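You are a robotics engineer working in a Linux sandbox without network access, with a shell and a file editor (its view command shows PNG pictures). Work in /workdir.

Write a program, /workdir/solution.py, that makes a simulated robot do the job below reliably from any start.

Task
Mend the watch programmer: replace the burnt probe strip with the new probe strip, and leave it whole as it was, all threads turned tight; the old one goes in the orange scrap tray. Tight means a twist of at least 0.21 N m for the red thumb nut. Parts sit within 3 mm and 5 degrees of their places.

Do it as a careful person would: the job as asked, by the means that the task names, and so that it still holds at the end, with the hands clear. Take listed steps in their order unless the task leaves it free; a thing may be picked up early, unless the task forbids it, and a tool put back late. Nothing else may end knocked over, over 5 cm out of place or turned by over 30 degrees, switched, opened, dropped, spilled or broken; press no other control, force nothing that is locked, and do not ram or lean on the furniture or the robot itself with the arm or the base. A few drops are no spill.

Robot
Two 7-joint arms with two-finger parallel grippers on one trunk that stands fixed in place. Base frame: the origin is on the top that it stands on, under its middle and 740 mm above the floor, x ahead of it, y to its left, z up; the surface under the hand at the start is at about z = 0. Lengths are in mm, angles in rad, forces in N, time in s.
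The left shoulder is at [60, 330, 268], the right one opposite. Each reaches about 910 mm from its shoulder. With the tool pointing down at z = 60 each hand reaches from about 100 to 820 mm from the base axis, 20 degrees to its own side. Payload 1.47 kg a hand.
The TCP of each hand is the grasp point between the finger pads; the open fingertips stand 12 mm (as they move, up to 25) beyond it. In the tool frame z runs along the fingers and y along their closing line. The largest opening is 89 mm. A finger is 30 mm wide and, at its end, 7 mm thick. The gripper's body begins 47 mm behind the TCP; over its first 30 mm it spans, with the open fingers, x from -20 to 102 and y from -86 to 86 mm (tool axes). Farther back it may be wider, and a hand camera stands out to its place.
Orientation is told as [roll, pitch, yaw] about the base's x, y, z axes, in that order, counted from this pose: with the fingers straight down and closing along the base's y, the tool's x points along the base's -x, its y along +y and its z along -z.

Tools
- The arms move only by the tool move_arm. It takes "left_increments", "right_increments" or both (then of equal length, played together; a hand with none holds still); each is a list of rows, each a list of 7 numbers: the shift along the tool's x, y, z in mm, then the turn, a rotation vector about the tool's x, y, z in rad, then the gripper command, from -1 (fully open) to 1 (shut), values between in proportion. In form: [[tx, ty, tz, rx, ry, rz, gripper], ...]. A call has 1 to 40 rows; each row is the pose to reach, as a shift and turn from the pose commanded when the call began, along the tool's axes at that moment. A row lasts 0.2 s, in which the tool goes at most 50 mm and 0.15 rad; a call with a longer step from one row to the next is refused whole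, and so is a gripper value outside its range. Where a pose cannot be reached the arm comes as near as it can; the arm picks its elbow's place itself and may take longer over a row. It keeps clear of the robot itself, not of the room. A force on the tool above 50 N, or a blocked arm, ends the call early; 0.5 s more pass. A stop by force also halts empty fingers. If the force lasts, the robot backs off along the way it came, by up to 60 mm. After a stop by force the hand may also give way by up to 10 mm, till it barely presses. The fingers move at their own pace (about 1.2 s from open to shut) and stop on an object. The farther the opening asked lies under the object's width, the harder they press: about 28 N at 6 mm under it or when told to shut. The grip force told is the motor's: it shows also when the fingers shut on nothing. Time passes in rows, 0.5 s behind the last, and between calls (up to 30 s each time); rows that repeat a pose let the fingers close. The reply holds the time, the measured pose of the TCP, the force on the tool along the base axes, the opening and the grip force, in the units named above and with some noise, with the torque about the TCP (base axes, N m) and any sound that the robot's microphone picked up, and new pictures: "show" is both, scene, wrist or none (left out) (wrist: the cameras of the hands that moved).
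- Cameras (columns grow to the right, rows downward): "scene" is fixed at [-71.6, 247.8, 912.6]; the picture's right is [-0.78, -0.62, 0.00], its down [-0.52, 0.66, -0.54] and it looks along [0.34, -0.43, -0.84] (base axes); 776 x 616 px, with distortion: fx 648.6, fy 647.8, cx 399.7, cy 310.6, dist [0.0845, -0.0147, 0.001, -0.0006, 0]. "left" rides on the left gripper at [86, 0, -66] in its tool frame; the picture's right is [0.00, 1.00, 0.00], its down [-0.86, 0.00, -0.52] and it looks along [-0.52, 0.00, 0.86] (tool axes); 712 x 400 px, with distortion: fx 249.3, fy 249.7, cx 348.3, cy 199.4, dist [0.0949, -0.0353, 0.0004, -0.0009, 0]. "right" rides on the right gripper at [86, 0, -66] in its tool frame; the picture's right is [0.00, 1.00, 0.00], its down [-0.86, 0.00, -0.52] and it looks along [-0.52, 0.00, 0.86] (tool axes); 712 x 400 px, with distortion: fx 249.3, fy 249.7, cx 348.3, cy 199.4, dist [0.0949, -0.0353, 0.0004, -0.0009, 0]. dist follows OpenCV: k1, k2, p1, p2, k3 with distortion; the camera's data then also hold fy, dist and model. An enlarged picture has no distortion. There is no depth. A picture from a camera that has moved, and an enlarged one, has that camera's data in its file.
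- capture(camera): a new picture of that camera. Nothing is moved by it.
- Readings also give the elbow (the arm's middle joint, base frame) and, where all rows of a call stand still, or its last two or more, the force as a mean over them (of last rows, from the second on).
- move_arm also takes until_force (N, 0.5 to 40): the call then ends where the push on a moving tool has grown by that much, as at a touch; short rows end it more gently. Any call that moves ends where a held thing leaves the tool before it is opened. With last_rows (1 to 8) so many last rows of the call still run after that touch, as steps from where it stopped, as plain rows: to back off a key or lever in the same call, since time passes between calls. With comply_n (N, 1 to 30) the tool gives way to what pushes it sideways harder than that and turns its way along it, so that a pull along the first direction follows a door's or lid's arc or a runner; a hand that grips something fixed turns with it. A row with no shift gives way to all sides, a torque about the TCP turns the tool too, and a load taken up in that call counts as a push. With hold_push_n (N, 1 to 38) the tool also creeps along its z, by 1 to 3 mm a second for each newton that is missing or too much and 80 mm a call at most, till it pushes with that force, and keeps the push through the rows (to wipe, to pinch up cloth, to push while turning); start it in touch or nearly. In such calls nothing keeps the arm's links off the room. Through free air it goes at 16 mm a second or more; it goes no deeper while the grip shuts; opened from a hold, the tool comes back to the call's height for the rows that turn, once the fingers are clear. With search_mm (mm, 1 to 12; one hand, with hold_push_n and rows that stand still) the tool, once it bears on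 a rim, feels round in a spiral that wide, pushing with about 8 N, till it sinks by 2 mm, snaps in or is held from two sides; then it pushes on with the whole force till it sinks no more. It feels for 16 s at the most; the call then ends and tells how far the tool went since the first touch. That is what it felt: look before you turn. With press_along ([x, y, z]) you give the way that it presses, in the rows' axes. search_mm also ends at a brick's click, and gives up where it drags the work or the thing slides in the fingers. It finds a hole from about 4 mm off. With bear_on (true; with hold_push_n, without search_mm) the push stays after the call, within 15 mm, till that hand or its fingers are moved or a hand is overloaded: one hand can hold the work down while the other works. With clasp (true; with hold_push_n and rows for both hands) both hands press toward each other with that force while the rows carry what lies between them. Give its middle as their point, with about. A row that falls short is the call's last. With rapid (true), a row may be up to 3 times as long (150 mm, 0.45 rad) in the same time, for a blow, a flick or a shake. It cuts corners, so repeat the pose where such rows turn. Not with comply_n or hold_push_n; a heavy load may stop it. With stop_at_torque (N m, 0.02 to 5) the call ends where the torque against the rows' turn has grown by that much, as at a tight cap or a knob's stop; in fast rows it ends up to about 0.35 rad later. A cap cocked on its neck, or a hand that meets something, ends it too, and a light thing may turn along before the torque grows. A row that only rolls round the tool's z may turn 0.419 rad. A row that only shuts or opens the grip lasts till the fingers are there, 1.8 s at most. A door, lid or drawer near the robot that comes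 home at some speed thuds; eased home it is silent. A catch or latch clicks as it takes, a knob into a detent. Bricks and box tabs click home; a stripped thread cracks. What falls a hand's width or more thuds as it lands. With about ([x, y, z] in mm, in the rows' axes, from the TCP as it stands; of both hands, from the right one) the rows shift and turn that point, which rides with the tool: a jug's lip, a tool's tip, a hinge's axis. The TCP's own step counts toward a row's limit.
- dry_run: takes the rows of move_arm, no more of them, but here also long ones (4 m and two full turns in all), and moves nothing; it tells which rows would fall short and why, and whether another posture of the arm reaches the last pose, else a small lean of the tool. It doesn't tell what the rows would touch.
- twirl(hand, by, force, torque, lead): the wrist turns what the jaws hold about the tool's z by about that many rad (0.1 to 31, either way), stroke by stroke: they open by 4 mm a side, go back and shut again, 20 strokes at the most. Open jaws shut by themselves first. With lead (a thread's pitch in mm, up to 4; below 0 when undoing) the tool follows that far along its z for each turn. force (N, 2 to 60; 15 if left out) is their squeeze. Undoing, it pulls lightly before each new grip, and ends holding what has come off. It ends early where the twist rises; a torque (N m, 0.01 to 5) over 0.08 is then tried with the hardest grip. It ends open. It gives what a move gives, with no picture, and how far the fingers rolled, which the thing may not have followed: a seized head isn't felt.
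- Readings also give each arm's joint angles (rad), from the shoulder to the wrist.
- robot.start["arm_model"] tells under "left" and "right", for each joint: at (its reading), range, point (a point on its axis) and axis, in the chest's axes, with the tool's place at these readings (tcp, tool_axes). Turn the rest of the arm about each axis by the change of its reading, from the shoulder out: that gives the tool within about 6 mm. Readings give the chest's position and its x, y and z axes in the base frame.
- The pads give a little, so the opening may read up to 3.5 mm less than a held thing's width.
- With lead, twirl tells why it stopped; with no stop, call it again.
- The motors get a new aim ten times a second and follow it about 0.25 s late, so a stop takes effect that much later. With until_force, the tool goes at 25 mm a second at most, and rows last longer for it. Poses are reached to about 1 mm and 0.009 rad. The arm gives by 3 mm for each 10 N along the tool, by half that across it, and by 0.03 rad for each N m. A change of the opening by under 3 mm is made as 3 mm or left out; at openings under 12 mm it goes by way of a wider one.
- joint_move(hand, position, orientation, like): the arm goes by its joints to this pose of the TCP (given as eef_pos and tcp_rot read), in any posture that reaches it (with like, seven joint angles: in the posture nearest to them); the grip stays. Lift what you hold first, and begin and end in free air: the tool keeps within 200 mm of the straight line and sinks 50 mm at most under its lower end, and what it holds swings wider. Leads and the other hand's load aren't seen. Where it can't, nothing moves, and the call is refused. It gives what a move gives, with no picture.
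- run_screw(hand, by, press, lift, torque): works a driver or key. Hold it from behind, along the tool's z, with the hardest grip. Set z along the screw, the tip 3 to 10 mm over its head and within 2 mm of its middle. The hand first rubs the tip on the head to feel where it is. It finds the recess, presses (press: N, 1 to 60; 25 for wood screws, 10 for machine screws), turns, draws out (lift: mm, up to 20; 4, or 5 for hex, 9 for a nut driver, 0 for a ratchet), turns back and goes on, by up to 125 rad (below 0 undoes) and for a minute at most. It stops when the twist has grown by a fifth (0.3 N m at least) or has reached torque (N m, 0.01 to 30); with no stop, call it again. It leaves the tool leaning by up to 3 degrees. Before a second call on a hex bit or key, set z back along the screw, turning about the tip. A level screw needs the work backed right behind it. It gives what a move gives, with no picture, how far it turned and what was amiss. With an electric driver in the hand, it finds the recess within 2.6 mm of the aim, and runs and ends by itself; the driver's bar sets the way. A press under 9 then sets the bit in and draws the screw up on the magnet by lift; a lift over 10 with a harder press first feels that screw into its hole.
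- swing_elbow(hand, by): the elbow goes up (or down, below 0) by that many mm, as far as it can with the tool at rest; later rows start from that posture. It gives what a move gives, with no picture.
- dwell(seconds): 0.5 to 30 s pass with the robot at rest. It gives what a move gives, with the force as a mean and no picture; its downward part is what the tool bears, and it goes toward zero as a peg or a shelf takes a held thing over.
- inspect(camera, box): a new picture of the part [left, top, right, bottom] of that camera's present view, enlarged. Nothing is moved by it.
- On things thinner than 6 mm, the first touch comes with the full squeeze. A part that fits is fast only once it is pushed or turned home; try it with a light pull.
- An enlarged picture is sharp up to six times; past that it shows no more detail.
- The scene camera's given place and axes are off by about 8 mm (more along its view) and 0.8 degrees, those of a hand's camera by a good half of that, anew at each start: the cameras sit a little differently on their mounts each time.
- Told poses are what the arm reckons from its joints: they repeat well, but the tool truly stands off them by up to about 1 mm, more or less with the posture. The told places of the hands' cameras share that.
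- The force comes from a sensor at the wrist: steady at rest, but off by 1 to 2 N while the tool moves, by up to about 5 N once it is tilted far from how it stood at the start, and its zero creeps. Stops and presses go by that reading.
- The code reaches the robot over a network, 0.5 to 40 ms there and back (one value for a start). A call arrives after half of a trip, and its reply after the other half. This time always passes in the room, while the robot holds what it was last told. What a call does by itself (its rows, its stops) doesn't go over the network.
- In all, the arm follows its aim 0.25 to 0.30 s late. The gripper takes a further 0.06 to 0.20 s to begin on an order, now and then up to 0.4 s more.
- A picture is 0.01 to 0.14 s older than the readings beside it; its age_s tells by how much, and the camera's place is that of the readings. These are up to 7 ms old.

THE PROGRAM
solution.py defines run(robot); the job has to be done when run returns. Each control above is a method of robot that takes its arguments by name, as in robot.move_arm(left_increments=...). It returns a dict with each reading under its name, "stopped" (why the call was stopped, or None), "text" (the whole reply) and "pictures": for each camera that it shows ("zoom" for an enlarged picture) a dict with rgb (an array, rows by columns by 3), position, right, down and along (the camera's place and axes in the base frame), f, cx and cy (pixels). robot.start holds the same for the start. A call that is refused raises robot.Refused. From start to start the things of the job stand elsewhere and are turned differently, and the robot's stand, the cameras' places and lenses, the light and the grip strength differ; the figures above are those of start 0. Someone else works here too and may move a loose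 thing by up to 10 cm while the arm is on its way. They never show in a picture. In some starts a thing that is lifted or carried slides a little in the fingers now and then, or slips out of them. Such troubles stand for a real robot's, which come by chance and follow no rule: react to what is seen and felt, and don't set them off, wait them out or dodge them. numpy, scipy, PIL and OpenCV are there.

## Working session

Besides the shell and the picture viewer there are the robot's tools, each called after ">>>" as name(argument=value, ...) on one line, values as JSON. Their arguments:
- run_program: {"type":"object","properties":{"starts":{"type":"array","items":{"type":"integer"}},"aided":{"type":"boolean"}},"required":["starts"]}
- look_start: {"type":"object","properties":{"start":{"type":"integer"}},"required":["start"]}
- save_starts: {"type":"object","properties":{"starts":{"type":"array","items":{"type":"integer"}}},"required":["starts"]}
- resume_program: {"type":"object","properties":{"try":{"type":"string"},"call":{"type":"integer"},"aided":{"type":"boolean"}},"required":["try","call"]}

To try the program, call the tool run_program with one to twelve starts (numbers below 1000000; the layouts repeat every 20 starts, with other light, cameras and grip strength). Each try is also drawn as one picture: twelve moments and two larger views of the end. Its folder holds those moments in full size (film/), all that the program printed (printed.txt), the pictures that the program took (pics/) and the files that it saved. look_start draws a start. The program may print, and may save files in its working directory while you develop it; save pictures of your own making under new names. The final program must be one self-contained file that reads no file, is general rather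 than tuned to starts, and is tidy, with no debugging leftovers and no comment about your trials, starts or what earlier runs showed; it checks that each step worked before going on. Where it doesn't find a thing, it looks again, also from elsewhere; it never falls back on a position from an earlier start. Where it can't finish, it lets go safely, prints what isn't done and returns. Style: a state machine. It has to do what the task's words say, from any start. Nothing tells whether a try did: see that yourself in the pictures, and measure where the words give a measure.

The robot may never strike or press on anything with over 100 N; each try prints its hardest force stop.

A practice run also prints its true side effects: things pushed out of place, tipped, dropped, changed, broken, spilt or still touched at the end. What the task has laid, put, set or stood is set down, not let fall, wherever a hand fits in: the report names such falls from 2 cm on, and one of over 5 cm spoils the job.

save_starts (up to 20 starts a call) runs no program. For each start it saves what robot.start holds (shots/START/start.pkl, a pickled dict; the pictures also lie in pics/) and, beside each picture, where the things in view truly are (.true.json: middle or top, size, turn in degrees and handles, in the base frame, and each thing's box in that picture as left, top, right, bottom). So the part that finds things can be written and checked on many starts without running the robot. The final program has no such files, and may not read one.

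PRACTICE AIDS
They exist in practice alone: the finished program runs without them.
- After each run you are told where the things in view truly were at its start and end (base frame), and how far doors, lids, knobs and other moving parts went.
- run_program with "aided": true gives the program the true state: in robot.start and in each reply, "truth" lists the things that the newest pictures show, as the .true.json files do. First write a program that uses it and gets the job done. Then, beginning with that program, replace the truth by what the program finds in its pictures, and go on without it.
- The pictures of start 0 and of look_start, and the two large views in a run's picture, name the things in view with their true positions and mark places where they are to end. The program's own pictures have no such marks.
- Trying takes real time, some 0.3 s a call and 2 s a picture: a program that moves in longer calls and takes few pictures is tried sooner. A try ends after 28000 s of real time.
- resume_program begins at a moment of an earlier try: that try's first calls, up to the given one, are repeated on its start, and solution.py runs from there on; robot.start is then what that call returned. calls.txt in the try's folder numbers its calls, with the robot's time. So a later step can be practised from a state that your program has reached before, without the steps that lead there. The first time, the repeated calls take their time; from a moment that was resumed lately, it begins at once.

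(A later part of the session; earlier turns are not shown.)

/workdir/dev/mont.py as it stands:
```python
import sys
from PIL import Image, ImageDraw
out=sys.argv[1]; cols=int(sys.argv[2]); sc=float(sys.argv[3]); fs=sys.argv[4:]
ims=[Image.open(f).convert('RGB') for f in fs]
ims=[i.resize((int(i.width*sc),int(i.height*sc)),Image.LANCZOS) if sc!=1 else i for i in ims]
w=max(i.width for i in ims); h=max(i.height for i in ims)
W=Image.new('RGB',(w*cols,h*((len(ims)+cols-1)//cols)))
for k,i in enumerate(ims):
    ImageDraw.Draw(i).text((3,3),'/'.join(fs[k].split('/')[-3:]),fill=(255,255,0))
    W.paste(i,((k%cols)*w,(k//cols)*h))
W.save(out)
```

>>> resume_program(try="runs/004_start1", call=59, aided=true)

```text
start 1: the program ran to its end; ended at 453 s after 28 calls; force stops 0; side effects: none; picture: runs/005_start1/film.png
truly, at the start (base frame, mm): new probe strip middle [269.0, 228.0, 10.0], turned -36.0 degrees; nest plate middle [280.0, -55.0, 53.0], turned -90.0 degrees; clamp bar middle [280.0, -55.0, 75.0], turned -90.0 degrees; blue watch module middle [280.0, 20.0, 60.0], turned -90.0 degrees; blue watch module middle [280.0, -30.0, 60.0], turned -90.0 degrees; blue watch module middle [280.0, -80.0, 60.0], turned -90.0 degrees; blue watch module middle [280.0, -130.0, 60.0], turned -90.0 degrees; red thumb nut middle [280.0, 60.0, 93.0], turned -90.0 degrees; red thumb nut middle [280.0, -170.0, 93.0], turned -90.0 degrees; orange scrap tray top [330.0, -375.0, 4.0], turned -90.0 degrees; leaflet middle [545.0, 24.0, 133.0], turned -88.0 degrees; orange scrap tray middle [330.0, -375.0, 17.0], turned -90.0 degrees
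truly, at the end (base frame, mm): 
 t 270.4 [279.9, 61.4, 152.1] [-0.011, 0.008, -0.48] F [-0.1, 0.2, -1.2] T [-0.02, 0.0, 0.0] w 30.4 28.2 | None | ["left joints allow a turn about the tool's z of: [6.283, -0.349]"]
     red thumb nut [280.0, 60.0, 136.0] 62.0 2 [30.0, 30.0, 19.0] [126.0, 146.0]
     red thumb nut [280.0, -170.0, 93.0] -90.0 0 [30.0, 30.0, 19.0] [84.0, 103.0]
down t 274.5 [164.6, 116.9, 137.9] [-0.003, 0.011, -0.052] F [0.2, 0.2, -0.4] T [-0.01, 0.04, 0.01] w 30.4 28.4 | None | ['left hand out of reach, approached as far as the arm can: row 7 (row 7: joint 2, 7 at its end (1 is at the shoulder); short by 3.0 mm and 0.0 rad)', "left joints allow a turn about the tool's z of: [6.283, 0.0]"]
 t 283.2 [280.6, -170.0, 109.7] [-0.002, 0.002, 0.002] F [-0.3, -0.5, 0.0] T [0.06, -0.07, -0.01] w 50.0 0.1 | None | ["right joints allow a turn about the tool's z of: [6.283, -1.396]"]
twirl t 346.3 [279.6, -170.1, 112.9] [0.001, -0.005, 1.049] F [-0.1, -0.3, 0.2] T [0.05, -0.03, -0.03] w 45.2 0.0 | None | ['fingers rolled: -13.614', 'strokes: 5']
twirl t 422.5 [279.9, -170.1, 116.0] [0.01, 0.004, 1.058] F [-0.5, -0.4, 0.1] T [0.06, -0.1, -0.03] w 45.2 0.0 | None | ['fingers rolled: -15.708', 'strokes: 6']
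down t 431.4 [420.2, -229.8, 24.1] [0.005, 0.0, 0.0] F [-0.2, 0.1, 0.5] T [-0.01, -0.09, -0.03] w 0.0 20.5 | stopped in row 19 (right hand): the force on the tool changed by as much as was asked; the commanded pose now lies on the row's line, as far along as the tool got | ["right joints allow a turn about the tool's z of: [5.76, -1.047]", "stopped in row 19 (right hand): the force on the tool changed by as much as was asked; the commanded pose now lies on the row's line, as far along as the tool got"]
 t 444.2 [307.4, -45.5, 304.4] [-0.712, -0.005, -1.625] F [-0.2, 0.4, -1.5] T [-0.02, 0.15, 0.02] w 44.8 0.1 | None | ["left joints allow a turn about the tool's z of: [5.236, -1.396]"]
 t 447.4 [265.8, -43.5, 256.2] [-0.712, -0.005, -1.622] F [0.0, 0.3, -1.3] T [0.0, 0.15, 0.01] w 44.8 0.0 | None | ["left joints allow a turn about the tool's z of: [5.236, -1.396]"]
 t 449.0 [265.8, -43.4, 256.0] [-0.712, -0.005, -1.622] F [0.1, 0.2, -1.3] T [0.01, 0.16, 0.0] w 0.0 22.7 | None | ["left joints allow a turn about the tool's z of: [5.236, -1.396]"]
 t 453.2 [294.6, -44.1, 289.1] [-0.712, -0.005, -1.622] F [-0.1, 0.6, -1.7] T [-0.04, 0.17, 0.03] w 0.0 22.5 | None | ["left joints allow a turn about the tool's z of: [5.236, -1.396]"]
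```

```bash
cd /workdir; cat > dev/base.py <<'E'
import numpy as np, cv2, json, pickle, time
from scipy.spatial.transform import Rotation as Rot
R0=np.diag([-1.,1.,-1.])
def rot_of(rpy): return Rot.from_euler('xyz',rpy).as_matrix()@R0
def rpy_of(R): return Rot.from_matrix(R@R0).as_euler('xyz')
def down(yaw,pitch=0.): return Rot.from_euler('z',yaw).as_matrix()@Rot.from_euler('y',pitch).as_matrix()@R0
def grip(w): return float(np.clip(1-2*w/89.,-1,1))
def wrap(a): return (a+np.pi)%(2*np.pi)-np.pi
class Kin:
    def __init__(s,m,chest):
        s.at=np.array(m['at']); s.rng=np.array(m['range']); s.pt=np.array(m['point'])+chest
        s.ax=np.array(m['axis']); s.ax/=np.linalg.norm(s.ax,axis=1)[:,None]
        s.tcp=np.array(m['tcp'])+chest; s.Rt=np.array(m['tool_axes']).T
        s.base=s.pt[0]
    def fk(s,q):
        R=np.eye(3); t=np.zeros(3); P=[];A=[]
        Rs=Rot.from_rotvec(s.ax*(np.array(q)-s.at)[:,None]).as_matrix()
        for i in range(7):
            P.append(R@s.pt[i]+t); A.append(R@s.ax[i])
            t=t+R@(s.pt[i]-Rs[i]@s.pt[i]); R=R@Rs[i]
        return R@s.tcp+t,R@s.Rt,np.array(P),np.array(A)
    def ik(s,p,R,q3=0.):
        az=np.arctan2(p[1]-s.base[1],p[0]-s.base[0])
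        q=np.array([az*s.ax[0,2],0.,q3,2.,0.,1.2,0.])
        _,Rq,_,A=s.fk(q)
        q[6]=wrap(np.arctan2(R[1,0],R[0,0])-np.arctan2(Rq[1,0],Rq[0,0]))*np.sign(A[6,2])
        for _ in range(60):
            pq,Rq,P,A=s.fk(q)
            e=np.r_[(p-pq)/300,Rot.from_matrix(R@Rq.T).as_rotvec()]
            if np.linalg.norm(e)<1e-4: break
            J=np.vstack([np.cross(A,pq-P).T/300,A.T]); J[:,2]=0
            dq=J.T@np.linalg.solve(J@J.T+1e-3*np.eye(6),e)
            q+=dq*min(1,0.4/np.abs(dq).max())
        q[6]=wrap(q[6])
        return q,np.linalg.norm(e)
class Arm:
    def __init__(s,robot,name):
        s.r=robot; s.n=name; s.sync(robot.start)
        s.g=-1. if 'arm_model' in robot.start else (1. if robot.start[name+'_grip_force']>5 else grip(robot.start[name+'_grip_width']))
        st=robot.start if 'arm_model' in robot.start else pickle.load(open('/workdir/shots/1/start.pkl','rb'))
        s.k=Kin(st['arm_model'][name],np.array([0,0,268.]))
    def read(s,rep):
        s.last=rep; s.q=np.array(rep[s.n+'_joint angles'])
        s.mp=np.array(rep[s.n+'_eef_pos'],float); s.mR=rot_of(rep[s.n+'_tcp_rot'])
    def sync(s,rep):
        s.read(rep); s.p,s.R=s.mp.copy(),s.mR.copy()
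    @property
    def yaw(s): return np.arctan2(-s.R[1,0],-s.R[0,0])
    def go(s,p=None,R=None,g=None,step=40.,hold=0,turn=None,astep=0.14,**kw):
        p=s.p if p is None else np.array(p,float)
        if turn is not None: R=s.R@Rot.from_rotvec([0,0,turn]).as_matrix()
        R=s.R if R is None else R
        if g is not None: s.g=g
        d=s.R.T@(p-s.p); rv=Rot.from_matrix(s.R.T@R).as_rotvec() if turn is None else np.array([0,0,turn])
        n=min(40-hold,max(1,int(np.ceil(max(np.linalg.norm(d)/step,np.linalg.norm(rv)/astep)))))
        rows=[list(d*(i+1)/n)+list(rv*(i+1)/n)+[s.g] for i in range(n)]
        rows+= [rows[-1]]*hold
        rep=s.r.move_arm(**{s.n+'_increments':[[float(x) for x in r] for r in rows]},**kw)
        s.read(rep)
        if 'out of reach' in rep['text']: brief(rep,s.n,'REACH'); print(s.q)
        if rep['stopped'] or 'out of reach' in rep['text'] or 'hold_push_n' in kw or 'comply_n' in kw: s.sync(rep)
        else: s.p,s.R=p,R
        return rep
    def jump(s,p,R,q3=0.):
        q,e=s.k.ik(np.array(p,float),R,q3)
        rep=s.r.joint_move(hand=s.n,position=[float(x) for x in p],orientation=[float(x) for x in rpy_of(R)],like=[float(x) for x in q])
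        s.read(rep); s.p,s.R=np.array(p,float),R
        print('jump',s.n,np.round(q,2),s.q,np.round(s.mp-s.p,1),rep['stopped'],rep['clock'])
        return rep
def brief(rep,h,tag=''):
    known=('clock','left_','right_','chest','truth','left joints','right joints','stopped in')
    extra=[l for l in rep['text'].split('\n') if not l.startswith(known)]
    print(tag,'t',rep.get('clock'),rep.get(h+'_eef_pos'),rep.get(h+'_tcp_rot'),'F',rep.get(h+'_wrist_force'),'T',rep.get(h+'_ft_torque'),'w',rep.get(h+'_grip_width'),rep.get(h+'_grip_force'),'|',(rep['stopped'] or '')[:90],'|',extra or '')
def tr(rep,*names):
    for t in rep.get('truth',[]):
        if any(n in t['name'] for n in names) and 'centre' in t: print('    ',t['name'],t['centre'],t['yaw'],t['tilt'],t['size'],t['foot_top_z'])
def zoom_at(robot,cam,pic,P,half):
    d=np.array(P,float)-pic['position']; x=d@pic['right']/(d@pic['along']); y=d@pic['down']/(d@pic['along'])
    k=pic.get('dist',[0]*5); r2=x*x+y*y; s=1+k[0]*r2+k[1]*r2*r2
    u=pic['cx']+pic['f']*x*s; v=pic['cy']+pic['f']*y*s
    h,w=pic['rgb'].shape[:2]; hv=half*h/w
    return robot.inspect(camera=cam,box=[int(max(0,u-half)),int(max(0,v-hv)),int(min(w,u+half)),int(min(h,v+hv))])
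E
cat dev/base.py > solution.py; cat >> solution.py <<'E'
def undo(A,xy,y0,verbose):
    A.jump([*xy,200],down(y0)); A.go([*xy,130],g=grip(44)); A.go([*xy,111],step=10)
    tot=0
    for i in range(20):
        rep=A.go(g=1)
        if verbose and i<3: brief(rep,A.n,'shut')
        if i==0:
            for k in range(8):
                rep=A.go(turn=-0.02); tot+=.02
                if verbose: print('   brk',rep[A.n+'_ft_torque'],rep[A.n+'_tcp_rot'])
            A.go(g=grip(40)); A.go(turn=.16); A.go(g=1)
        s=2*np.pi*3/7
        rep=A.go(A.p+[0,0,1.25*3/7],turn=-s,astep=0.3); tot+=s
        if verbose and i<3: brief(rep,A.n,'turn')
        if tot>5.5*2*np.pi:
            p=A.p.copy()
            rep=A.go(p+[0,0,2],step=1,hold=2); brief(rep,A.n,'pull %.2f'%(tot/2/np.pi))
            if rep[A.n+'_wrist_force'][2]>-2.5: break
            A.go(p)
        A.go(g=grip(40)); A.go(turn=s,astep=0.4)
    rep=A.go(A.p+[0,0,30],step=5,show='wrist'); brief(rep,A.n,'up'); tr(rep,'nut')
def put(A,xy,z,w,name):
    A.go([*xy,z+12]); rep=A.go([*xy,z-8],step=1.,until_force=3); brief(rep,A.n,'down')
    rep=A.go(g=grip(w),show='wrist'); tr(rep,name)
    A.go([*xy,z+40],step=15);A.go([*xy,200])
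def run(robot):
    t0=time.time()
    L=Arm(robot,'left'); R=Arm(robot,'right')
    undo(L,[280,60],-1.35,True)
    L.go([400,330,150],down(1.35)); put(L,[400,330],26,50,'nut')
    undo(R,[280,-170],-2.2,False)
    R.go([420,-220,150]); put(R,[420,-220],26,50,'nut')
    R.jump([350,-400,220],down(-1.57))
    L.jump([280,60,200],down(0))
    rep=L.go([280,60,130],down(0),g=-1,show='wrist')
    zoom_at(robot,'left',rep['pictures']['left'],[280,60,84],60)
    rep=L.go([300,60,110],down(0,-0.6),g=-1,show='wrist')
    zoom_at(robot,'left',rep['pictures']['left'],[280,60,70],100)
    L.go([280,60,200],down(0))
    L.jump([280,-55,200],down(np.pi/2))
    rep=L.go([280,-55,160],g=grip(45),show='wrist'); brief(rep,'left')
    rep=L.go([280,-55,96],step=15,until_force=5); brief(rep,'left')
    rep=L.go(g=1,show='wrist'); brief(rep,'left')
    rep=L.go([280,-55,140],step=3,show='both',hold=3); brief(rep,'left'); tr(rep,'bar')
    print(time.time()-t0)
E
```

```text
(no output)
```

>>> run_program(starts=[1], aided=true)

```text
start 1: the program ran to its end; ended at 286 s after 174 calls; force stops 2, the hardest at 60 N; side effects: pg bar is still touched; picture: runs/006_start1/film.png
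truly, at the start (base frame, mm): new probe strip middle [269.0, 228.0, 10.0], turned -36.0 degrees; nest plate middle [280.0, -55.0, 53.0], turned -90.0 degrees; clamp bar middle [280.0, -55.0, 75.0], turned -90.0 degrees; blue watch module middle [280.0, 20.0, 60.0], turned -90.0 degrees; blue watch module middle [280.0, -30.0, 60.0], turned -90.0 degrees; blue watch module middle [280.0, -80.0, 60.0], turned -90.0 degrees; blue watch module middle [280.0, -130.0, 60.0], turned -90.0 degrees; red thumb nut middle [280.0, 60.0, 93.0], turned -90.0 degrees; red thumb nut middle [280.0, -170.0, 93.0], turned -90.0 degrees; orange scrap tray top [330.0, -375.0, 4.0], turned -90.0 degrees; leaflet middle [545.0, 24.0, 133.0], turned -88.0 degrees; orange scrap tray middle [330.0, -375.0, 17.0], turned -90.0 degrees
truly, at the end (base frame, mm): new probe strip middle [269.0, 228.0, 10.0], turned -36.0 degrees; nest plate middle [280.0, -55.0, 53.0], turned -90.0 degrees; clamp bar middle [280.0, -55.0, 119.0], turned -90.0 degrees; blue watch module middle [279.0, 20.0, 61.0], turned -90.0 degrees; blue watch module middle [280.0, -30.0, 61.0], turned -90.0 degrees; blue watch module middle [280.0, -80.0, 61.0], turned -90.0 degrees; blue watch module middle [280.0, -130.0, 61.0], turned -90.0 degrees; red thumb nut middle [421.0, -220.0, 10.0], turned -79.0 degrees; orange scrap tray top [330.0, -375.0, 4.0], turned -90.0 degrees; orange scrap tray middle [330.0, -375.0, 17.0], turned -90.0 degrees; leaflet middle [545.0, 24.0, 133.0], turned -88.0 degrees
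dest at 60 N']
     red thumb nut [280.0, 60.0, 101.0] 13.0 0 [30.0, 30.0, 19.0] [91.0, 110.0]
     red thumb nut [280.0, -170.0, 93.0] -90.0 0 [30.0, 30.0, 19.0] [84.0, 103.0]
jump right [ 0.63 -0.69  0.    2.71 -0.    1.12 -0.31] [ 0.628 -0.691  0.     2.717  0.     1.114 -0.312] [ 0.2 -0.3 -0.5] None 139.4
pull 5.60 t 238.4 [279.9, -170.1, 118.0] [0.0, -0.004, 0.496] F [2.0, 1.3, -5.6] T [0.04, -0.06, 0.01] w 30.0 27.7 |  | ['stops so far: 2, the hardest at 60 N']
pull 6.03 t 247.5 [279.6, -170.0, 119.6] [-0.002, -0.002, 0.491] F [0.0, -0.4, -0.1] T [0.05, -0.01, -0.01] w 29.2 27.9 |  | ['stops so far: 2, the hardest at 60 N']
up t 249.4 [279.9, -169.8, 150.4] [-0.002, -0.002, 0.491] F [-0.5, -0.5, -0.3] T [0.06, -0.09, -0.02] w 29.2 28.3 |  | ['stops so far: 2, the hardest at 60 N']
     red thumb nut [308.0, 156.0, 14.0] -72.0 90 [30.0, 30.0, 19.0] [-6.0, 34.0]
     red thumb nut [280.0, -170.0, 133.0] -78.0 0 [30.0, 30.0, 19.0] [124.0, 143.0]
down t 255.1 [420.4, -219.9, 26.6] [-0.002, -0.002, 0.491] F [-0.1, -0.3, 0.1] T [0.06, -0.03, -0.01] w 28.8 28.0 | stopped in row 13 (right hand): the force on the tool changed by as much as was asked; the | ['stops so far: 2, the hardest at 60 N']
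     red thumb nut [308.0, 156.0, 14.0] -72.0 90 [30.0, 30.0, 19.0] [-6.0, 34.0]
     red thumb nut [421.0, -220.0, 10.0] -79.0 0 [30.0, 30.0, 19.0] [0.0, 19.0]
jump right [-0.24 -0.6   0.    2.6  -0.    1.14 -1.81] [-0.206 -0.599 -0.03   2.602 -0.016  1.136 -1.794] [ 0.   0.1 -0.2] None 261.4
jump left [ 0.89 -0.38  0.    2.5  -0.    1.02 -2.25] [ 0.852 -0.382  0.031  2.501  0.012  1.021 -2.265] [0.9 0.6 0. ] None 268.1
jump left [ 1.05 -0.06  0.    2.19 -0.    1.01 -0.52] [ 9.580e-01 -5.200e-02  9.300e-02  2.182e+00  2.000e-03  1.016e+00
 -5.180e-01] [ 0.3 -0.6  0.5] None 275.7
 t 277.0 [279.7, -54.6, 159.6] [-0.002, -0.004, 1.573] F [0.0, 0.1, -0.5] T [-0.01, 0.0, 0.0] w 44.8 0.0 |  | ['stops so far: 2, the hardest at 60 N']
 t 280.1 [280.2, -54.9, 95.6] [0.0, -0.004, 1.573] F [-0.1, 0.2, -0.4] T [-0.02, 0.0, 0.0] w 44.8 0.0 |  | ['stops so far: 2, the hardest at 60 N']
 t 281.4 [280.2, -55.2, 96.1] [-0.002, -0.004, 1.573] F [0.2, 0.2, -0.4] T [0.0, 0.03, 0.0] w 24.0 27.9 |  | ['stops so far: 2, the hardest at 60 N']
 t 285.6 [280.1, -54.9, 139.6] [-0.002, -0.004, 1.573] F [0.2, 0.0, -2.5] T [0.01, 0.03, 0.0] w 24.0 27.7 |  | ['stops so far: 2, the hardest at 60 N']
     clamp bar [280.0, -55.0, 119.0] -90.0 0 [256.0, 24.0, 18.0] [110.0, 128.0]
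374.87471771240234
```

```bash
cd /workdir; D=$(ls -d runs/* | tail -1); cut -c1-220 $D/printed.txt; ls $D/pics/*.png
```

```text
jump left [ 0.89 -0.38  0.    2.5  -0.    1.02  2.68] [ 0.836 -0.38   0.051  2.501  0.017  1.023  2.665] [-0.2  0.1  0. ] None 6.5
shut t 10.3 [280.1, 60.1, 110.9] [0.0, -0.004, -1.351] F [1.2, 0.1, -0.1] T [0.03, 0.05, 0.02] w 29.6 28.7 |  | 
   brk [0.01, 0.03, -0.07] [-0.002, -0.003, -1.337]
   brk [0.01, 0.05, -0.1] [0.0, -0.003, -1.314]
   brk [-0.01, 0.11, -0.13] [0.0, -0.004, -1.293]
   brk [0.08, 0.0, -0.12] [0.0, -0.002, -1.275]
   brk [0.02, 0.08, -0.07] [0.0, -0.003, -1.255]
   brk [0.02, 0.05, -0.07] [0.0, -0.004, -1.232]
   brk [-0.02, -0.02, -0.05] [0.0, -0.003, -1.216]
   brk [-0.03, 0.03, -0.08] [0.0, -0.004, -1.192]
REACH t 21.7 [280.8, 60.7, 111.1] [-0.002, 0.002, -0.117] F [1.3, 1.8, 2.9] T [-0.03, 0.1, -0.02] w 30.0 27.7 |  | ["left hand out of reach, approached as far as the arm can: row 5 (row 5: the arm would meet the robot's 
[-0.567 -1.147  1.332  2.536  1.138  1.356  3.06 ]
turn t 21.7 [280.8, 60.7, 111.1] [-0.002, 0.002, -0.117] F [1.3, 1.8, 2.9] T [-0.03, 0.1, -0.02] w 30.0 27.7 |  | ["left hand out of reach, approached as far as the arm can: row 5 (row 5: the arm would meet the robot's b
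shut t 26.2 [279.7, 60.8, 111.1] [-0.002, 0.002, -2.815] F [-0.8, 2.2, 0.6] T [-0.03, 0.1, 0.03] w 29.2 28.0 |  | 
turn t 28.6 [280.2, 60.9, 111.6] [0.0, -0.005, -0.117] F [1.0, 4.0, 0.9] T [0.0, 0.02, -0.04] w 29.2 27.9 |  | 
shut t 33.6 [279.6, 60.8, 111.4] [-0.002, -0.004, -2.819] F [-0.8, 2.2, 0.6] T [0.08, 0.05, 0.02] w 30.0 28.0 |  | 
turn t 35.9 [280.5, 60.6, 111.9] [0.0, -0.004, -0.117] F [2.6, 1.5, -0.1] T [0.1, -0.08, -0.03] w 30.0 27.8 |  | 
pull 5.60 t 108.2 [280.0, 60.9, 117.1] [0.002, -0.002, -0.119] F [3.0, 3.3, -4.2] T [-0.03, -0.04, -0.02] w 30.0 28.5 |  | 
pull 6.03 t 117.3 [280.5, 60.9, 117.6] [0.003, -0.003, -0.117] F [5.4, 1.0, -4.7] T [0.02, -0.11, 0.03] w 28.4 28.1 |  | 
pull 6.45 t 126.6 [280.0, 60.3, 120.5] [0.004, -0.002, -0.126] F [0.1, 0.0, -0.4] T [0.0, 0.03, 0.0] w 30.4 27.7 |  | 
REACH t 127.4 [280.0, 60.4, 120.4] [0.004, -0.002, -0.126] F [0.1, 0.0, -0.4] T [0.01, 0.02, 0.0] w 30.4 27.7 |  | ["left hand out of reach, approached as far as the arm can: row 1 (row 1: the arm would meet the robot's 
[-0.559 -1.155  1.304  2.525  1.115  1.375  3.061]
up t 127.4 [280.0, 60.4, 120.4] [0.004, -0.002, -0.126] F [0.1, 0.0, -0.4] T [0.01, 0.02, 0.0] w 30.4 27.7 |  | ["left hand out of reach, approached as far as the arm can: row 1 (row 1: the arm would meet the robot's bod
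     red thumb nut [280.0, 60.0, 103.0] -8.0 0 [30.0, 30.0, 19.0] [93.0, 112.0]
     red thumb nut [280.0, -170.0, 93.0] -90.0 0 [30.0, 30.0, 19.0] [84.0, 103.0]
REACH t 128.2 [280.0, 60.4, 120.4] [0.004, -0.002, -0.126] F [0.1, 0.1, -0.3] T [0.0, 0.03, 0.0] w 30.4 27.6 |  | ["left hand out of reach, approached as far as the arm can: row 1 (row 1: the arm would meet the robot's b
[-0.559 -1.155  1.304  2.525  1.115  1.375  3.061]
down t 130.1 [286.6, 61.1, 119.1] [-0.045, -0.003, -0.164] F [-0.4, -0.8, 0.0] T [-0.04, 0.03, 0.01] w 28.0 27.8 | stopped in row 1 (left hand): the force on the tool changed by as much as was asked; the c | ['stops so f
     red thumb nut [280.0, 60.0, 101.0] 13.0 0 [30.0, 30.0, 19.0] [91.0, 110.0]
     red thumb nut [280.0, -170.0, 93.0] -90.0 0 [30.0, 30.0, 19.0] [84.0, 103.0]
jump right [ 0.63 -0.69  0.    2.71 -0.    1.12 -0.31] [ 0.628 -0.691  0.     2.717  0.     1.114 -0.312] [ 0.2 -0.3 -0.5] None 139.4
pull 5.60 t 238.4 [279.9, -170.1, 118.0] [0.0, -0.004, 0.496] F [2.0, 1.3, -5.6] T [0.04, -0.06, 0.01] w 30.0 27.7 |  | ['stops so far: 2, the hardest at 60 N']
pull 6.03 t 247.5 [279.6, -170.0, 119.6] [-0.002, -0.002, 0.491] F [0.0, -0.4, -0.1] T [0.05, -0.01, -0.01] w 29.2 27.9 |  | ['stops so far: 2, the hardest at 60 N']
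up t 249.4 [279.9, -169.8, 150.4] [-0.002, -0.002, 0.491] F [-0.5, -0.5, -0.3] T [0.06, -0.09, -0.02] w 29.2 28.3 |  | ['stops so far: 2, the hardest at 60 N']
     red thumb nut [308.0, 156.0, 14.0] -72.0 90 [30.0, 30.0, 19.0] [-6.0, 34.0]
     red thumb nut [280.0, -170.0, 133.0] -78.0 0 [30.0, 30.0, 19.0] [124.0, 143.0]
down t 255.1 [420.4, -219.9, 26.6] [-0.002, -0.002, 0.491] F [-0.1, -0.3, 0.1] T [0.06, -0.03, -0.01] w 28.8 28.0 | stopped in row 13 (right hand): the force on the tool changed by as much as was asked; the | ['stops so 
     red thumb nut [308.0, 156.0, 14.0] -72.0 90 [30.0, 30.0, 19.0] [-6.0, 34.0]
     red thumb nut [421.0, -220.0, 10.0] -79.0 0 [30.0, 30.0, 19.0] [0.0, 19.0]
jump right [-0.24 -0.6   0.    2.6  -0.    1.14 -1.81] [-0.206 -0.599 -0.03   2.602 -0.016  1.136 -1.794] [ 0.   0.1 -0.2] None 261.4
jump left [ 0.89 -0.38  0.    2.5  -0.    1.02 -2.25] [ 0.852 -0.382  0.031  2.501  0.012  1.021 -2.265] [0.9 0.6 0. ] None 268.1
jump left [ 1.05 -0.06  0.    2.19 -0.    1.01 -0.52] [ 9.580e-01 -5.200e-02  9.300e-02  2.182e+00  2.000e-03  1.016e+00
 -5.180e-01] [ 0.3 -0.6  0.5] None 275.7
 t 277.0 [279.7, -54.6, 159.6] [-0.002, -0.004, 1.573] F [0.0, 0.1, -0.5] T [-0.01, 0.0, 0.0] w 44.8 0.0 |  | ['stops so far: 2, the hardest at 60 N']
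 t 280.1 [280.2, -54.9, 95.6] [0.0, -0.004, 1.573] F [-0.1, 0.2, -0.4] T [-0.02, 0.0, 0.0] w 44.8 0.0 |  | ['stops so far: 2, the hardest at 60 N']
 t 281.4 [280.2, -55.2, 96.1] [-0.002, -0.004, 1.573] F [0.2, 0.2, -0.4] T [0.0, 0.03, 0.0] w 24.0 27.9 |  | ['stops so far: 2, the hardest at 60 N']
 t 285.6 [280.1, -54.9, 139.6] [-0.002, -0.004, 1.573] F [0.2, 0.0, -2.5] T [0.01, 0.03, 0.0] w 24.0 27.7 |  | ['stops so far: 2, the hardest at 60 N']
     clamp bar [280.0, -55.0, 119.0] -90.0 0 [256.0, 24.0, 18.0] [110.0, 128.0]
374.87471771240234
runs/006_start1/pics/000_left.png
runs/006_start1/pics/000_right.png
runs/006_start1/pics/000_scene.png
runs/006_start1/pics/098_left.png
runs/006_start1/pics/102_left.png
runs/006_start1/pics/187_right.png
runs/006_start1/pics/192_right.png
runs/006_start1/pics/198_left.png
runs/006_start1/pics/199_zoom.png
runs/006_start1/pics/200_left.png
runs/006_start1/pics/201_zoom.png
runs/006_start1/pics/204_left.png
runs/006_start1/pics/206_left.png
runs/006_start1/pics/207_left.png
runs/006_start1/pics/207_scene.png
```

```bash
cd /workdir; P=runs/006_start1/pics; python3 dev/mont.py m0.png 2 1 $P/187_right.png $P/192_right.png $P/199_zoom.png $P/201_zoom.png $P/206_left.png $P/207_left.png
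```

```text
(no output)
```

View /workdir/m0.png

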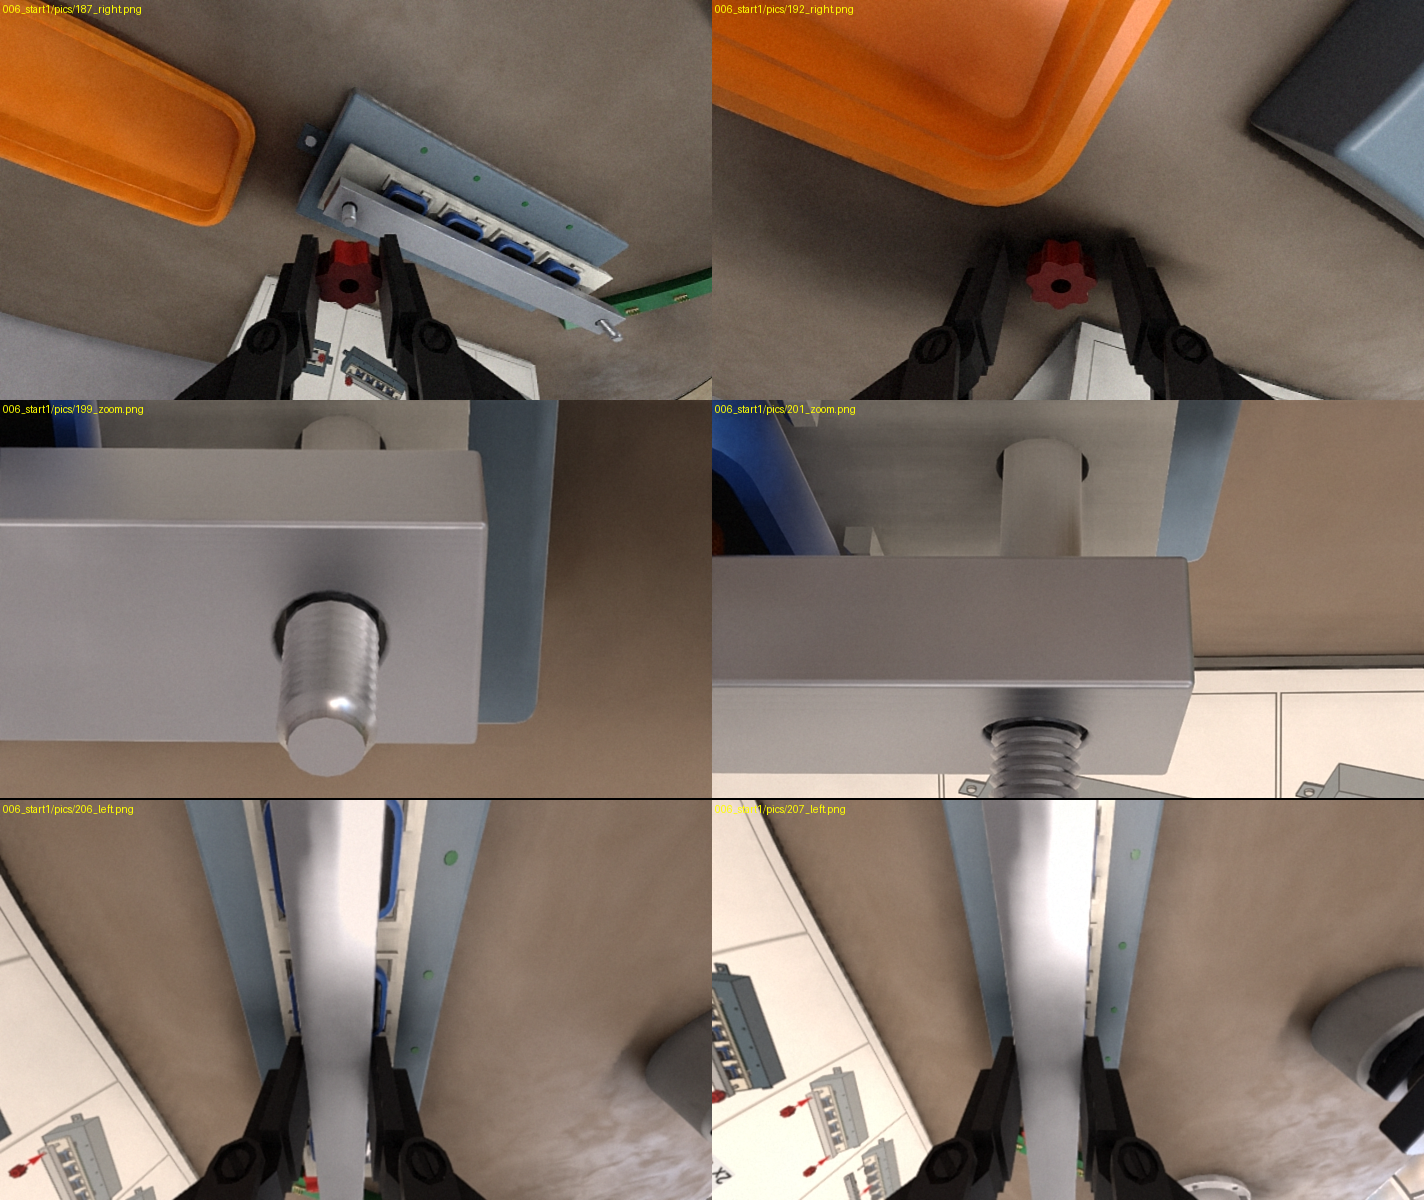

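```bash
cd /workdir; cat dev/base.py > solution.py; cat >> solution.py <<'E'
def put(A,xy,z,w,name):
    A.go([*xy,z+12]); rep=A.go([*xy,z-8],step=1.,until_force=4); brief(rep,A.n,'down')
    rep=A.go(g=grip(w),show='wrist'); tr(rep,name)
    A.go([*xy,z+40],step=15); return A.go([*xy,160],show='wrist')
def look(A,xy,z,yaw,h,tag=''):
    R=down(yaw); c=np.array([*xy,z])+np.array([0,0,h])
    rep=A.go(c-R@np.array([86-h*0.3,0,-66]),R,g=-1,show='wrist'); return rep
def run(robot):
    L=Arm(robot,'left'); R=Arm(robot,'right')
    L.go([390,-55,140],step=15)
    rep=put(L,[390,-55],30,50,'bar')
    rep=L.go([280,-55,190],down(0),g=-1,show='both'); tr(rep,'mod','plate')
    zoom_at(robot,'left',rep['pictures']['left'],[280,0,55],130)
    rep=L.go([280,-55,150],down(np.pi/2),g=grip(75))
    rep=L.go([280,-55,65],step=10,until_force=5); brief(rep,'left')
    rep=L.go(g=1,show='wrist'); brief(rep,'left'); tr(rep,'mod','plate')
    rep=L.go([280,-55,135],step=3,show='both',hold=3); brief(rep,'left'); tr(rep,'mod','plate')
    L.go([165,-55,135],step=10)
    L.go([165,-55,60],step=10)
    rep=put(L,[165,-55],21,80,'plate'); tr(rep,'mod')
    rep=L.go([165,-55,190],down(0),g=-1,show='both'); tr(rep,'mod','plate','strip')
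    zoom_at(robot,'scene',rep['pictures']['scene'],[280,-55,40],110)
    rep=L.go([300,-55,150],down(0),g=-1,show='wrist')
    rep=L.go([300,50,110],down(0),g=-1,show='wrist')
    zoom_at(robot,'left',rep['pictures']['left'],[280,40,40],100)
    rep=L.go([280,-55,150],down(np.pi/2),g=grip(50))
    rep=L.go([280,-55,62],step=10,until_force=5); brief(rep,'left')
    rep=L.go(g=1,show='wrist'); brief(rep,'left'); tr(rep,'strip')
    rep=L.go([280,-55,135],step=3,show='wrist',hold=3); brief(rep,'left'); tr(rep,'strip')
    L.go([430,-55,135],step=20)
    rep=put(L,[430,-55],27,50,'strip')
    rep=L.go([300,-55,150],down(0),g=-1,show='wrist')
    rep=L.go([300,50,110],down(0),g=-1,show='wrist')
    zoom_at(robot,'left',rep['pictures']['left'],[280,40,40],100)
    rep=L.go([300,-150,110],down(0),g=-1,show='wrist')
    zoom_at(robot,'left',rep['pictures']['left'],[280,-150,40],100)
E
```

```text
(no output)
```

>>> resume_program(try="runs/006_start1", call=174, aided=true)

```text
start 1: the program ran to its end; ended at 354 s after 39 calls; force stops 2, the hardest at 60 N; side effects: none; picture: runs/007_start1/film.png
truly, at the start (base frame, mm): new probe strip middle [269.0, 228.0, 10.0], turned -36.0 degrees; nest plate middle [280.0, -55.0, 53.0], turned -90.0 degrees; clamp bar middle [280.0, -55.0, 75.0], turned -90.0 degrees; blue watch module middle [280.0, 20.0, 60.0], turned -90.0 degrees; blue watch module middle [280.0, -30.0, 60.0], turned -90.0 degrees; blue watch module middle [280.0, -80.0, 60.0], turned -90.0 degrees; blue watch module middle [280.0, -130.0, 60.0], turned -90.0 degrees; red thumb nut middle [280.0, 60.0, 93.0], turned -90.0 degrees; red thumb nut middle [280.0, -170.0, 93.0], turned -90.0 degrees; orange scrap tray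 top [330.0, -375.0, 4.0], turned -90.0 degrees; leaflet middle [545.0, 24.0, 133.0], turned -88.0 degrees; orange scrap tray middle [330.0, -375.0, 17.0], turned -90.0 degrees
truly, at the end (base frame, mm): new probe strip middle [269.0, 228.0, 10.0], turned -36.0 degrees; nest plate middle [429.0, -54.0, 12.0], turned -89.0 degrees; clamp bar middle [378.0, -48.0, 9.0], turned -81.0 degrees; blue watch module middle [429.0, 20.0, 18.0], turned -89.0 degrees; blue watch module middle [165.0, -30.0, 6.0], turned -90.0 degrees; blue watch module middle [430.0, -79.0, 20.0], turned -89.0 degrees; blue watch module middle [432.0, -129.0, 21.0], turned -89.0 degrees; red thumb nut middle [308.0, 156.0, 14.0], turned -72.0 degrees; red thumb nut middle [421.0, -220.0, 10.0], turned -79.0 degrees; burnt probe strip middle [279.0, -55.0, 45.0], turned -90.0 degrees; orange scrap tray top [330.0, -375.0, 4.0], turned -90.0 degrees; orange scrap tray middle [330.0, -375.0, 17.0], turned -90.0 degrees; leaflet middle [552.0, 24.0, 133.0], turned -89.0 degrees
55.2, 32.8] [-0.002, 0.003, 1.569] F [0.1, 0.6, 0.2] T [-0.01, -0.01, 0.0] w 38.8 28.2 | stopped in row 3 (left hand): the force on the tool changed by as much as was asked; the c | ['stops so far: 2, the hardest at 60 N']
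     nest plate [279.0, -55.0, 53.0] -90.0 0 [256.0, 54.0, 12.0] [47.0, 59.0]
     blue watch module [279.0, 20.0, 61.0] -90.0 0 [33.0, 39.0, 11.0] [55.0, 66.0]
     blue watch module [165.0, -30.0, 6.0] -90.0 0 [33.0, 39.0, 11.0] [0.0, 11.0]
     blue watch module [279.0, -80.0, 61.0] -90.0 0 [33.0, 39.0, 11.0] [55.0, 66.0]
     blue watch module [279.0, -130.0, 61.0] -90.0 0 [33.0, 39.0, 11.0] [55.0, 66.0]
     new probe strip [269.0, 228.0, 10.0] -36.0 0 [190.0, 30.0, 20.0] [0.0, 20.0]
     nest plate [279.0, -55.0, 53.0] -90.0 0 [256.0, 54.0, 12.0] [47.0, 59.0]
     blue watch module [279.0, 20.0, 61.0] -90.0 0 [33.0, 39.0, 11.0] [55.0, 66.0]
     blue watch module [165.0, -30.0, 6.0] -90.0 0 [33.0, 39.0, 11.0] [0.0, 11.0]
     blue watch module [279.0, -80.0, 61.0] -90.0 0 [33.0, 39.0, 11.0] [55.0, 66.0]
     blue watch module [279.0, -130.0, 61.0] -90.0 0 [33.0, 39.0, 11.0] [55.0, 66.0]
     burnt probe strip [279.0, -55.0, 45.0] -90.0 0 [190.0, 30.0, 20.0] [35.0, 55.0]
 t 333.0 [280.2, -55.9, 77.6] [0.0, -0.004, 1.569] F [0.2, 0.2, 0.4] T [0.04, 0.07, -0.02] w 50.0 0.0 | stopped in row 9 (left hand): the force on the tool changed by as much as was asked; the c | ['stops so far: 2, the hardest at 60 N']
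 t 334.6 [279.9, -55.4, 77.9] [0.0, -0.002, 1.569] F [0.7, -1.3, 2.2] T [0.08, 0.04, -0.02] w 46.0 27.7 |  | ['stops so far: 2, the hardest at 60 N']
     new probe strip [269.0, 228.0, 10.0] -36.0 0 [190.0, 30.0, 20.0] [0.0, 20.0]
     burnt probe strip [279.0, -55.0, 45.0] -90.0 0 [190.0, 30.0, 20.0] [35.0, 55.0]
 t 339.8 [279.7, -54.3, 134.3] [0.0, -0.002, 1.569] F [0.0, 0.3, -2.6] T [-0.03, 0.0, -0.01] w 46.0 27.5 |  | ['stops so far: 2, the hardest at 60 N']
     new probe strip [269.0, 228.0, 10.0] -36.0 0 [190.0, 30.0, 20.0] [0.0, 20.0]
     burnt probe strip [279.0, -55.0, 45.0] -90.0 0 [190.0, 30.0, 20.0] [35.0, 55.0]
down t 344.3 [429.5, -55.2, 41.7] [0.002, 0.007, 1.581] F [0.0, 0.1, -2.1] T [-0.03, -0.01, 0.01] w 46.0 28.1 | stopped in row 3 (left hand): the force on the tool changed by as much as was asked; the c | ['stops so far: 2, the hardest at 60 N']
     new probe strip [269.0, 228.0, 10.0] -36.0 0 [190.0, 30.0, 20.0] [0.0, 20.0]
     burnt probe strip [279.0, -55.0, 45.0] -90.0 0 [190.0, 30.0, 20.0] [35.0, 55.0]
```

```bash
cd /workdir; D=$(ls -d runs/* | tail -1); cut -c1-170 $D/printed.txt | head -32; ls $D/pics/*.png | xargs -n1 basename | xargs
```

```text
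down t 290.7 [389.7, -55.7, 39.2] [0.0, -0.002, 1.571] F [-0.1, 0.2, 0.1] T [0.03, 0.06, -0.01] w 88.8 0.7 | stopped in row 6 (left hand): the force on the tool changed b
     clamp bar [378.0, -48.0, 9.0] -81.0 180 [256.0, 24.0, 18.0] [0.0, 18.0]
     nest plate [280.0, -55.0, 53.0] -90.0 0 [256.0, 54.0, 12.0] [47.0, 59.0]
     blue watch module [280.0, 20.0, 61.0] -90.0 0 [33.0, 39.0, 11.0] [55.0, 66.0]
     blue watch module [280.0, -30.0, 61.0] -90.0 0 [33.0, 39.0, 11.0] [55.0, 66.0]
     blue watch module [280.0, -80.0, 61.0] -90.0 0 [33.0, 39.0, 11.0] [55.0, 66.0]
     blue watch module [280.0, -130.0, 61.0] -90.0 0 [33.0, 39.0, 11.0] [55.0, 66.0]
 t 304.3 [279.7, -55.0, 64.7] [0.0, 0.002, 1.569] F [-0.1, 0.1, -0.7] T [-0.01, 0.0, 0.0] w 74.8 0.0 |  | ['stops so far: 2, the hardest at 60 N']
 t 306.2 [279.7, -55.2, 65.1] [0.0, 0.003, 1.569] F [-0.2, 0.6, 0.1] T [0.07, 0.02, 0.02] w 54.0 26.9 |  | ['stops so far: 2, the hardest at 60 N']
     nest plate [280.0, -55.0, 53.0] -90.0 0 [256.0, 54.0, 12.0] [47.0, 59.0]
     blue watch module [280.0, 20.0, 61.0] -90.0 0 [33.0, 39.0, 11.0] [55.0, 66.0]
     blue watch module [280.0, -30.0, 61.0] -90.0 0 [33.0, 39.0, 11.0] [55.0, 66.0]
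     blue watch module [280.0, -80.0, 61.0] -90.0 0 [33.0, 39.0, 11.0] [55.0, 66.0]
     blue watch module [279.0, -130.0, 61.0] -90.0 0 [33.0, 39.0, 11.0] [55.0, 66.0]
 t 308.2 [279.9, -54.8, 87.4] [-0.002, 0.003, 1.569] F [-0.1, 0.0, -0.7] T [0.01, -0.01, -0.01] w 38.4 5.9 | stopped in row 8 (left hand): the held thing left the tool; t
     nest plate [280.0, -55.0, 53.0] -90.0 0 [256.0, 54.0, 12.0] [47.0, 59.0]
     blue watch module [280.0, 20.0, 61.0] -90.0 0 [33.0, 39.0, 11.0] [55.0, 66.0]
     blue watch module [280.0, -30.0, 61.0] -90.0 0 [33.0, 39.0, 11.0] [55.0, 66.0]
     blue watch module [280.0, -80.0, 61.0] -90.0 0 [33.0, 39.0, 11.0] [55.0, 66.0]
     blue watch module [279.0, -130.0, 61.0] -90.0 0 [33.0, 39.0, 11.0] [55.0, 66.0]
down t 315.6 [165.1, -55.2, 32.8] [-0.002, 0.003, 1.569] F [0.1, 0.6, 0.2] T [-0.01, -0.01, 0.0] w 38.8 28.2 | stopped in row 3 (left hand): the force on the tool changed
     nest plate [279.0, -55.0, 53.0] -90.0 0 [256.0, 54.0, 12.0] [47.0, 59.0]
     blue watch module [279.0, 20.0, 61.0] -90.0 0 [33.0, 39.0, 11.0] [55.0, 66.0]
     blue watch module [165.0, -30.0, 6.0] -90.0 0 [33.0, 39.0, 11.0] [0.0, 11.0]
     blue watch module [279.0, -80.0, 61.0] -90.0 0 [33.0, 39.0, 11.0] [55.0, 66.0]
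     blue watch module [279.0, -130.0, 61.0] -90.0 0 [33.0, 39.0, 11.0] [55.0, 66.0]
     new probe strip [269.0, 228.0, 10.0] -36.0 0 [190.0, 30.0, 20.0] [0.0, 20.0]
     nest plate [279.0, -55.0, 53.0] -90.0 0 [256.0, 54.0, 12.0] [47.0, 59.0]
     blue watch module [279.0, 20.0, 61.0] -90.0 0 [33.0, 39.0, 11.0] [55.0, 66.0]
     blue watch module [165.0, -30.0, 6.0] -90.0 0 [33.0, 39.0, 11.0] [0.0, 11.0]
     blue watch module [279.0, -80.0, 61.0] -90.0 0 [33.0, 39.0, 11.0] [55.0, 66.0]
     blue watch module [279.0, -130.0, 61.0] -90.0 0 [33.0, 39.0, 11.0] [55.0, 66.0]
208_left.png 208_scene.png 212_left.png 214_left.png 215_left.png 215_scene.png 216_zoom.png 219_left.png 220_left.png 220_scene.png 225_left.png 227_left.png 228_left.png 228_scene.png 229_zoom.png 230_left.png 231_left.png 232_zoom.png 235_left.png 236_left.png 241_left.png 243_left.png 244_left.png 245_left.png 246_zoom.png 247_left.png 248_zoom.png
```

```bash
cd /workdir; P=runs/007_start1/pics; python3 dev/mont.py m0.png 2 1 $P/215_left.png $P/216_zoom.png $P/219_left.png $P/220_left.png $P/244_left.png $P/246_zoom.png $P/247_left.png $P/248_zoom.png; sed -n '175,190p' runs/007_start1/calls.txt
```

```text
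175 287.8 s move_arm
176 289.0 s move_arm
177 290.7 s move_arm
178 292.0 s move_arm
179 293.2 s move_arm
180 294.3 s move_arm
181 297.3 s move_arm
182 297.4 s inspect
183 300.3 s move_arm
184 304.3 s move_arm
185 306.2 s move_arm
186 308.2 s move_arm
187 311.4 s move_arm
188 313.6 s move_arm
189 314.3 s move_arm
190 315.6 s move_arm
```

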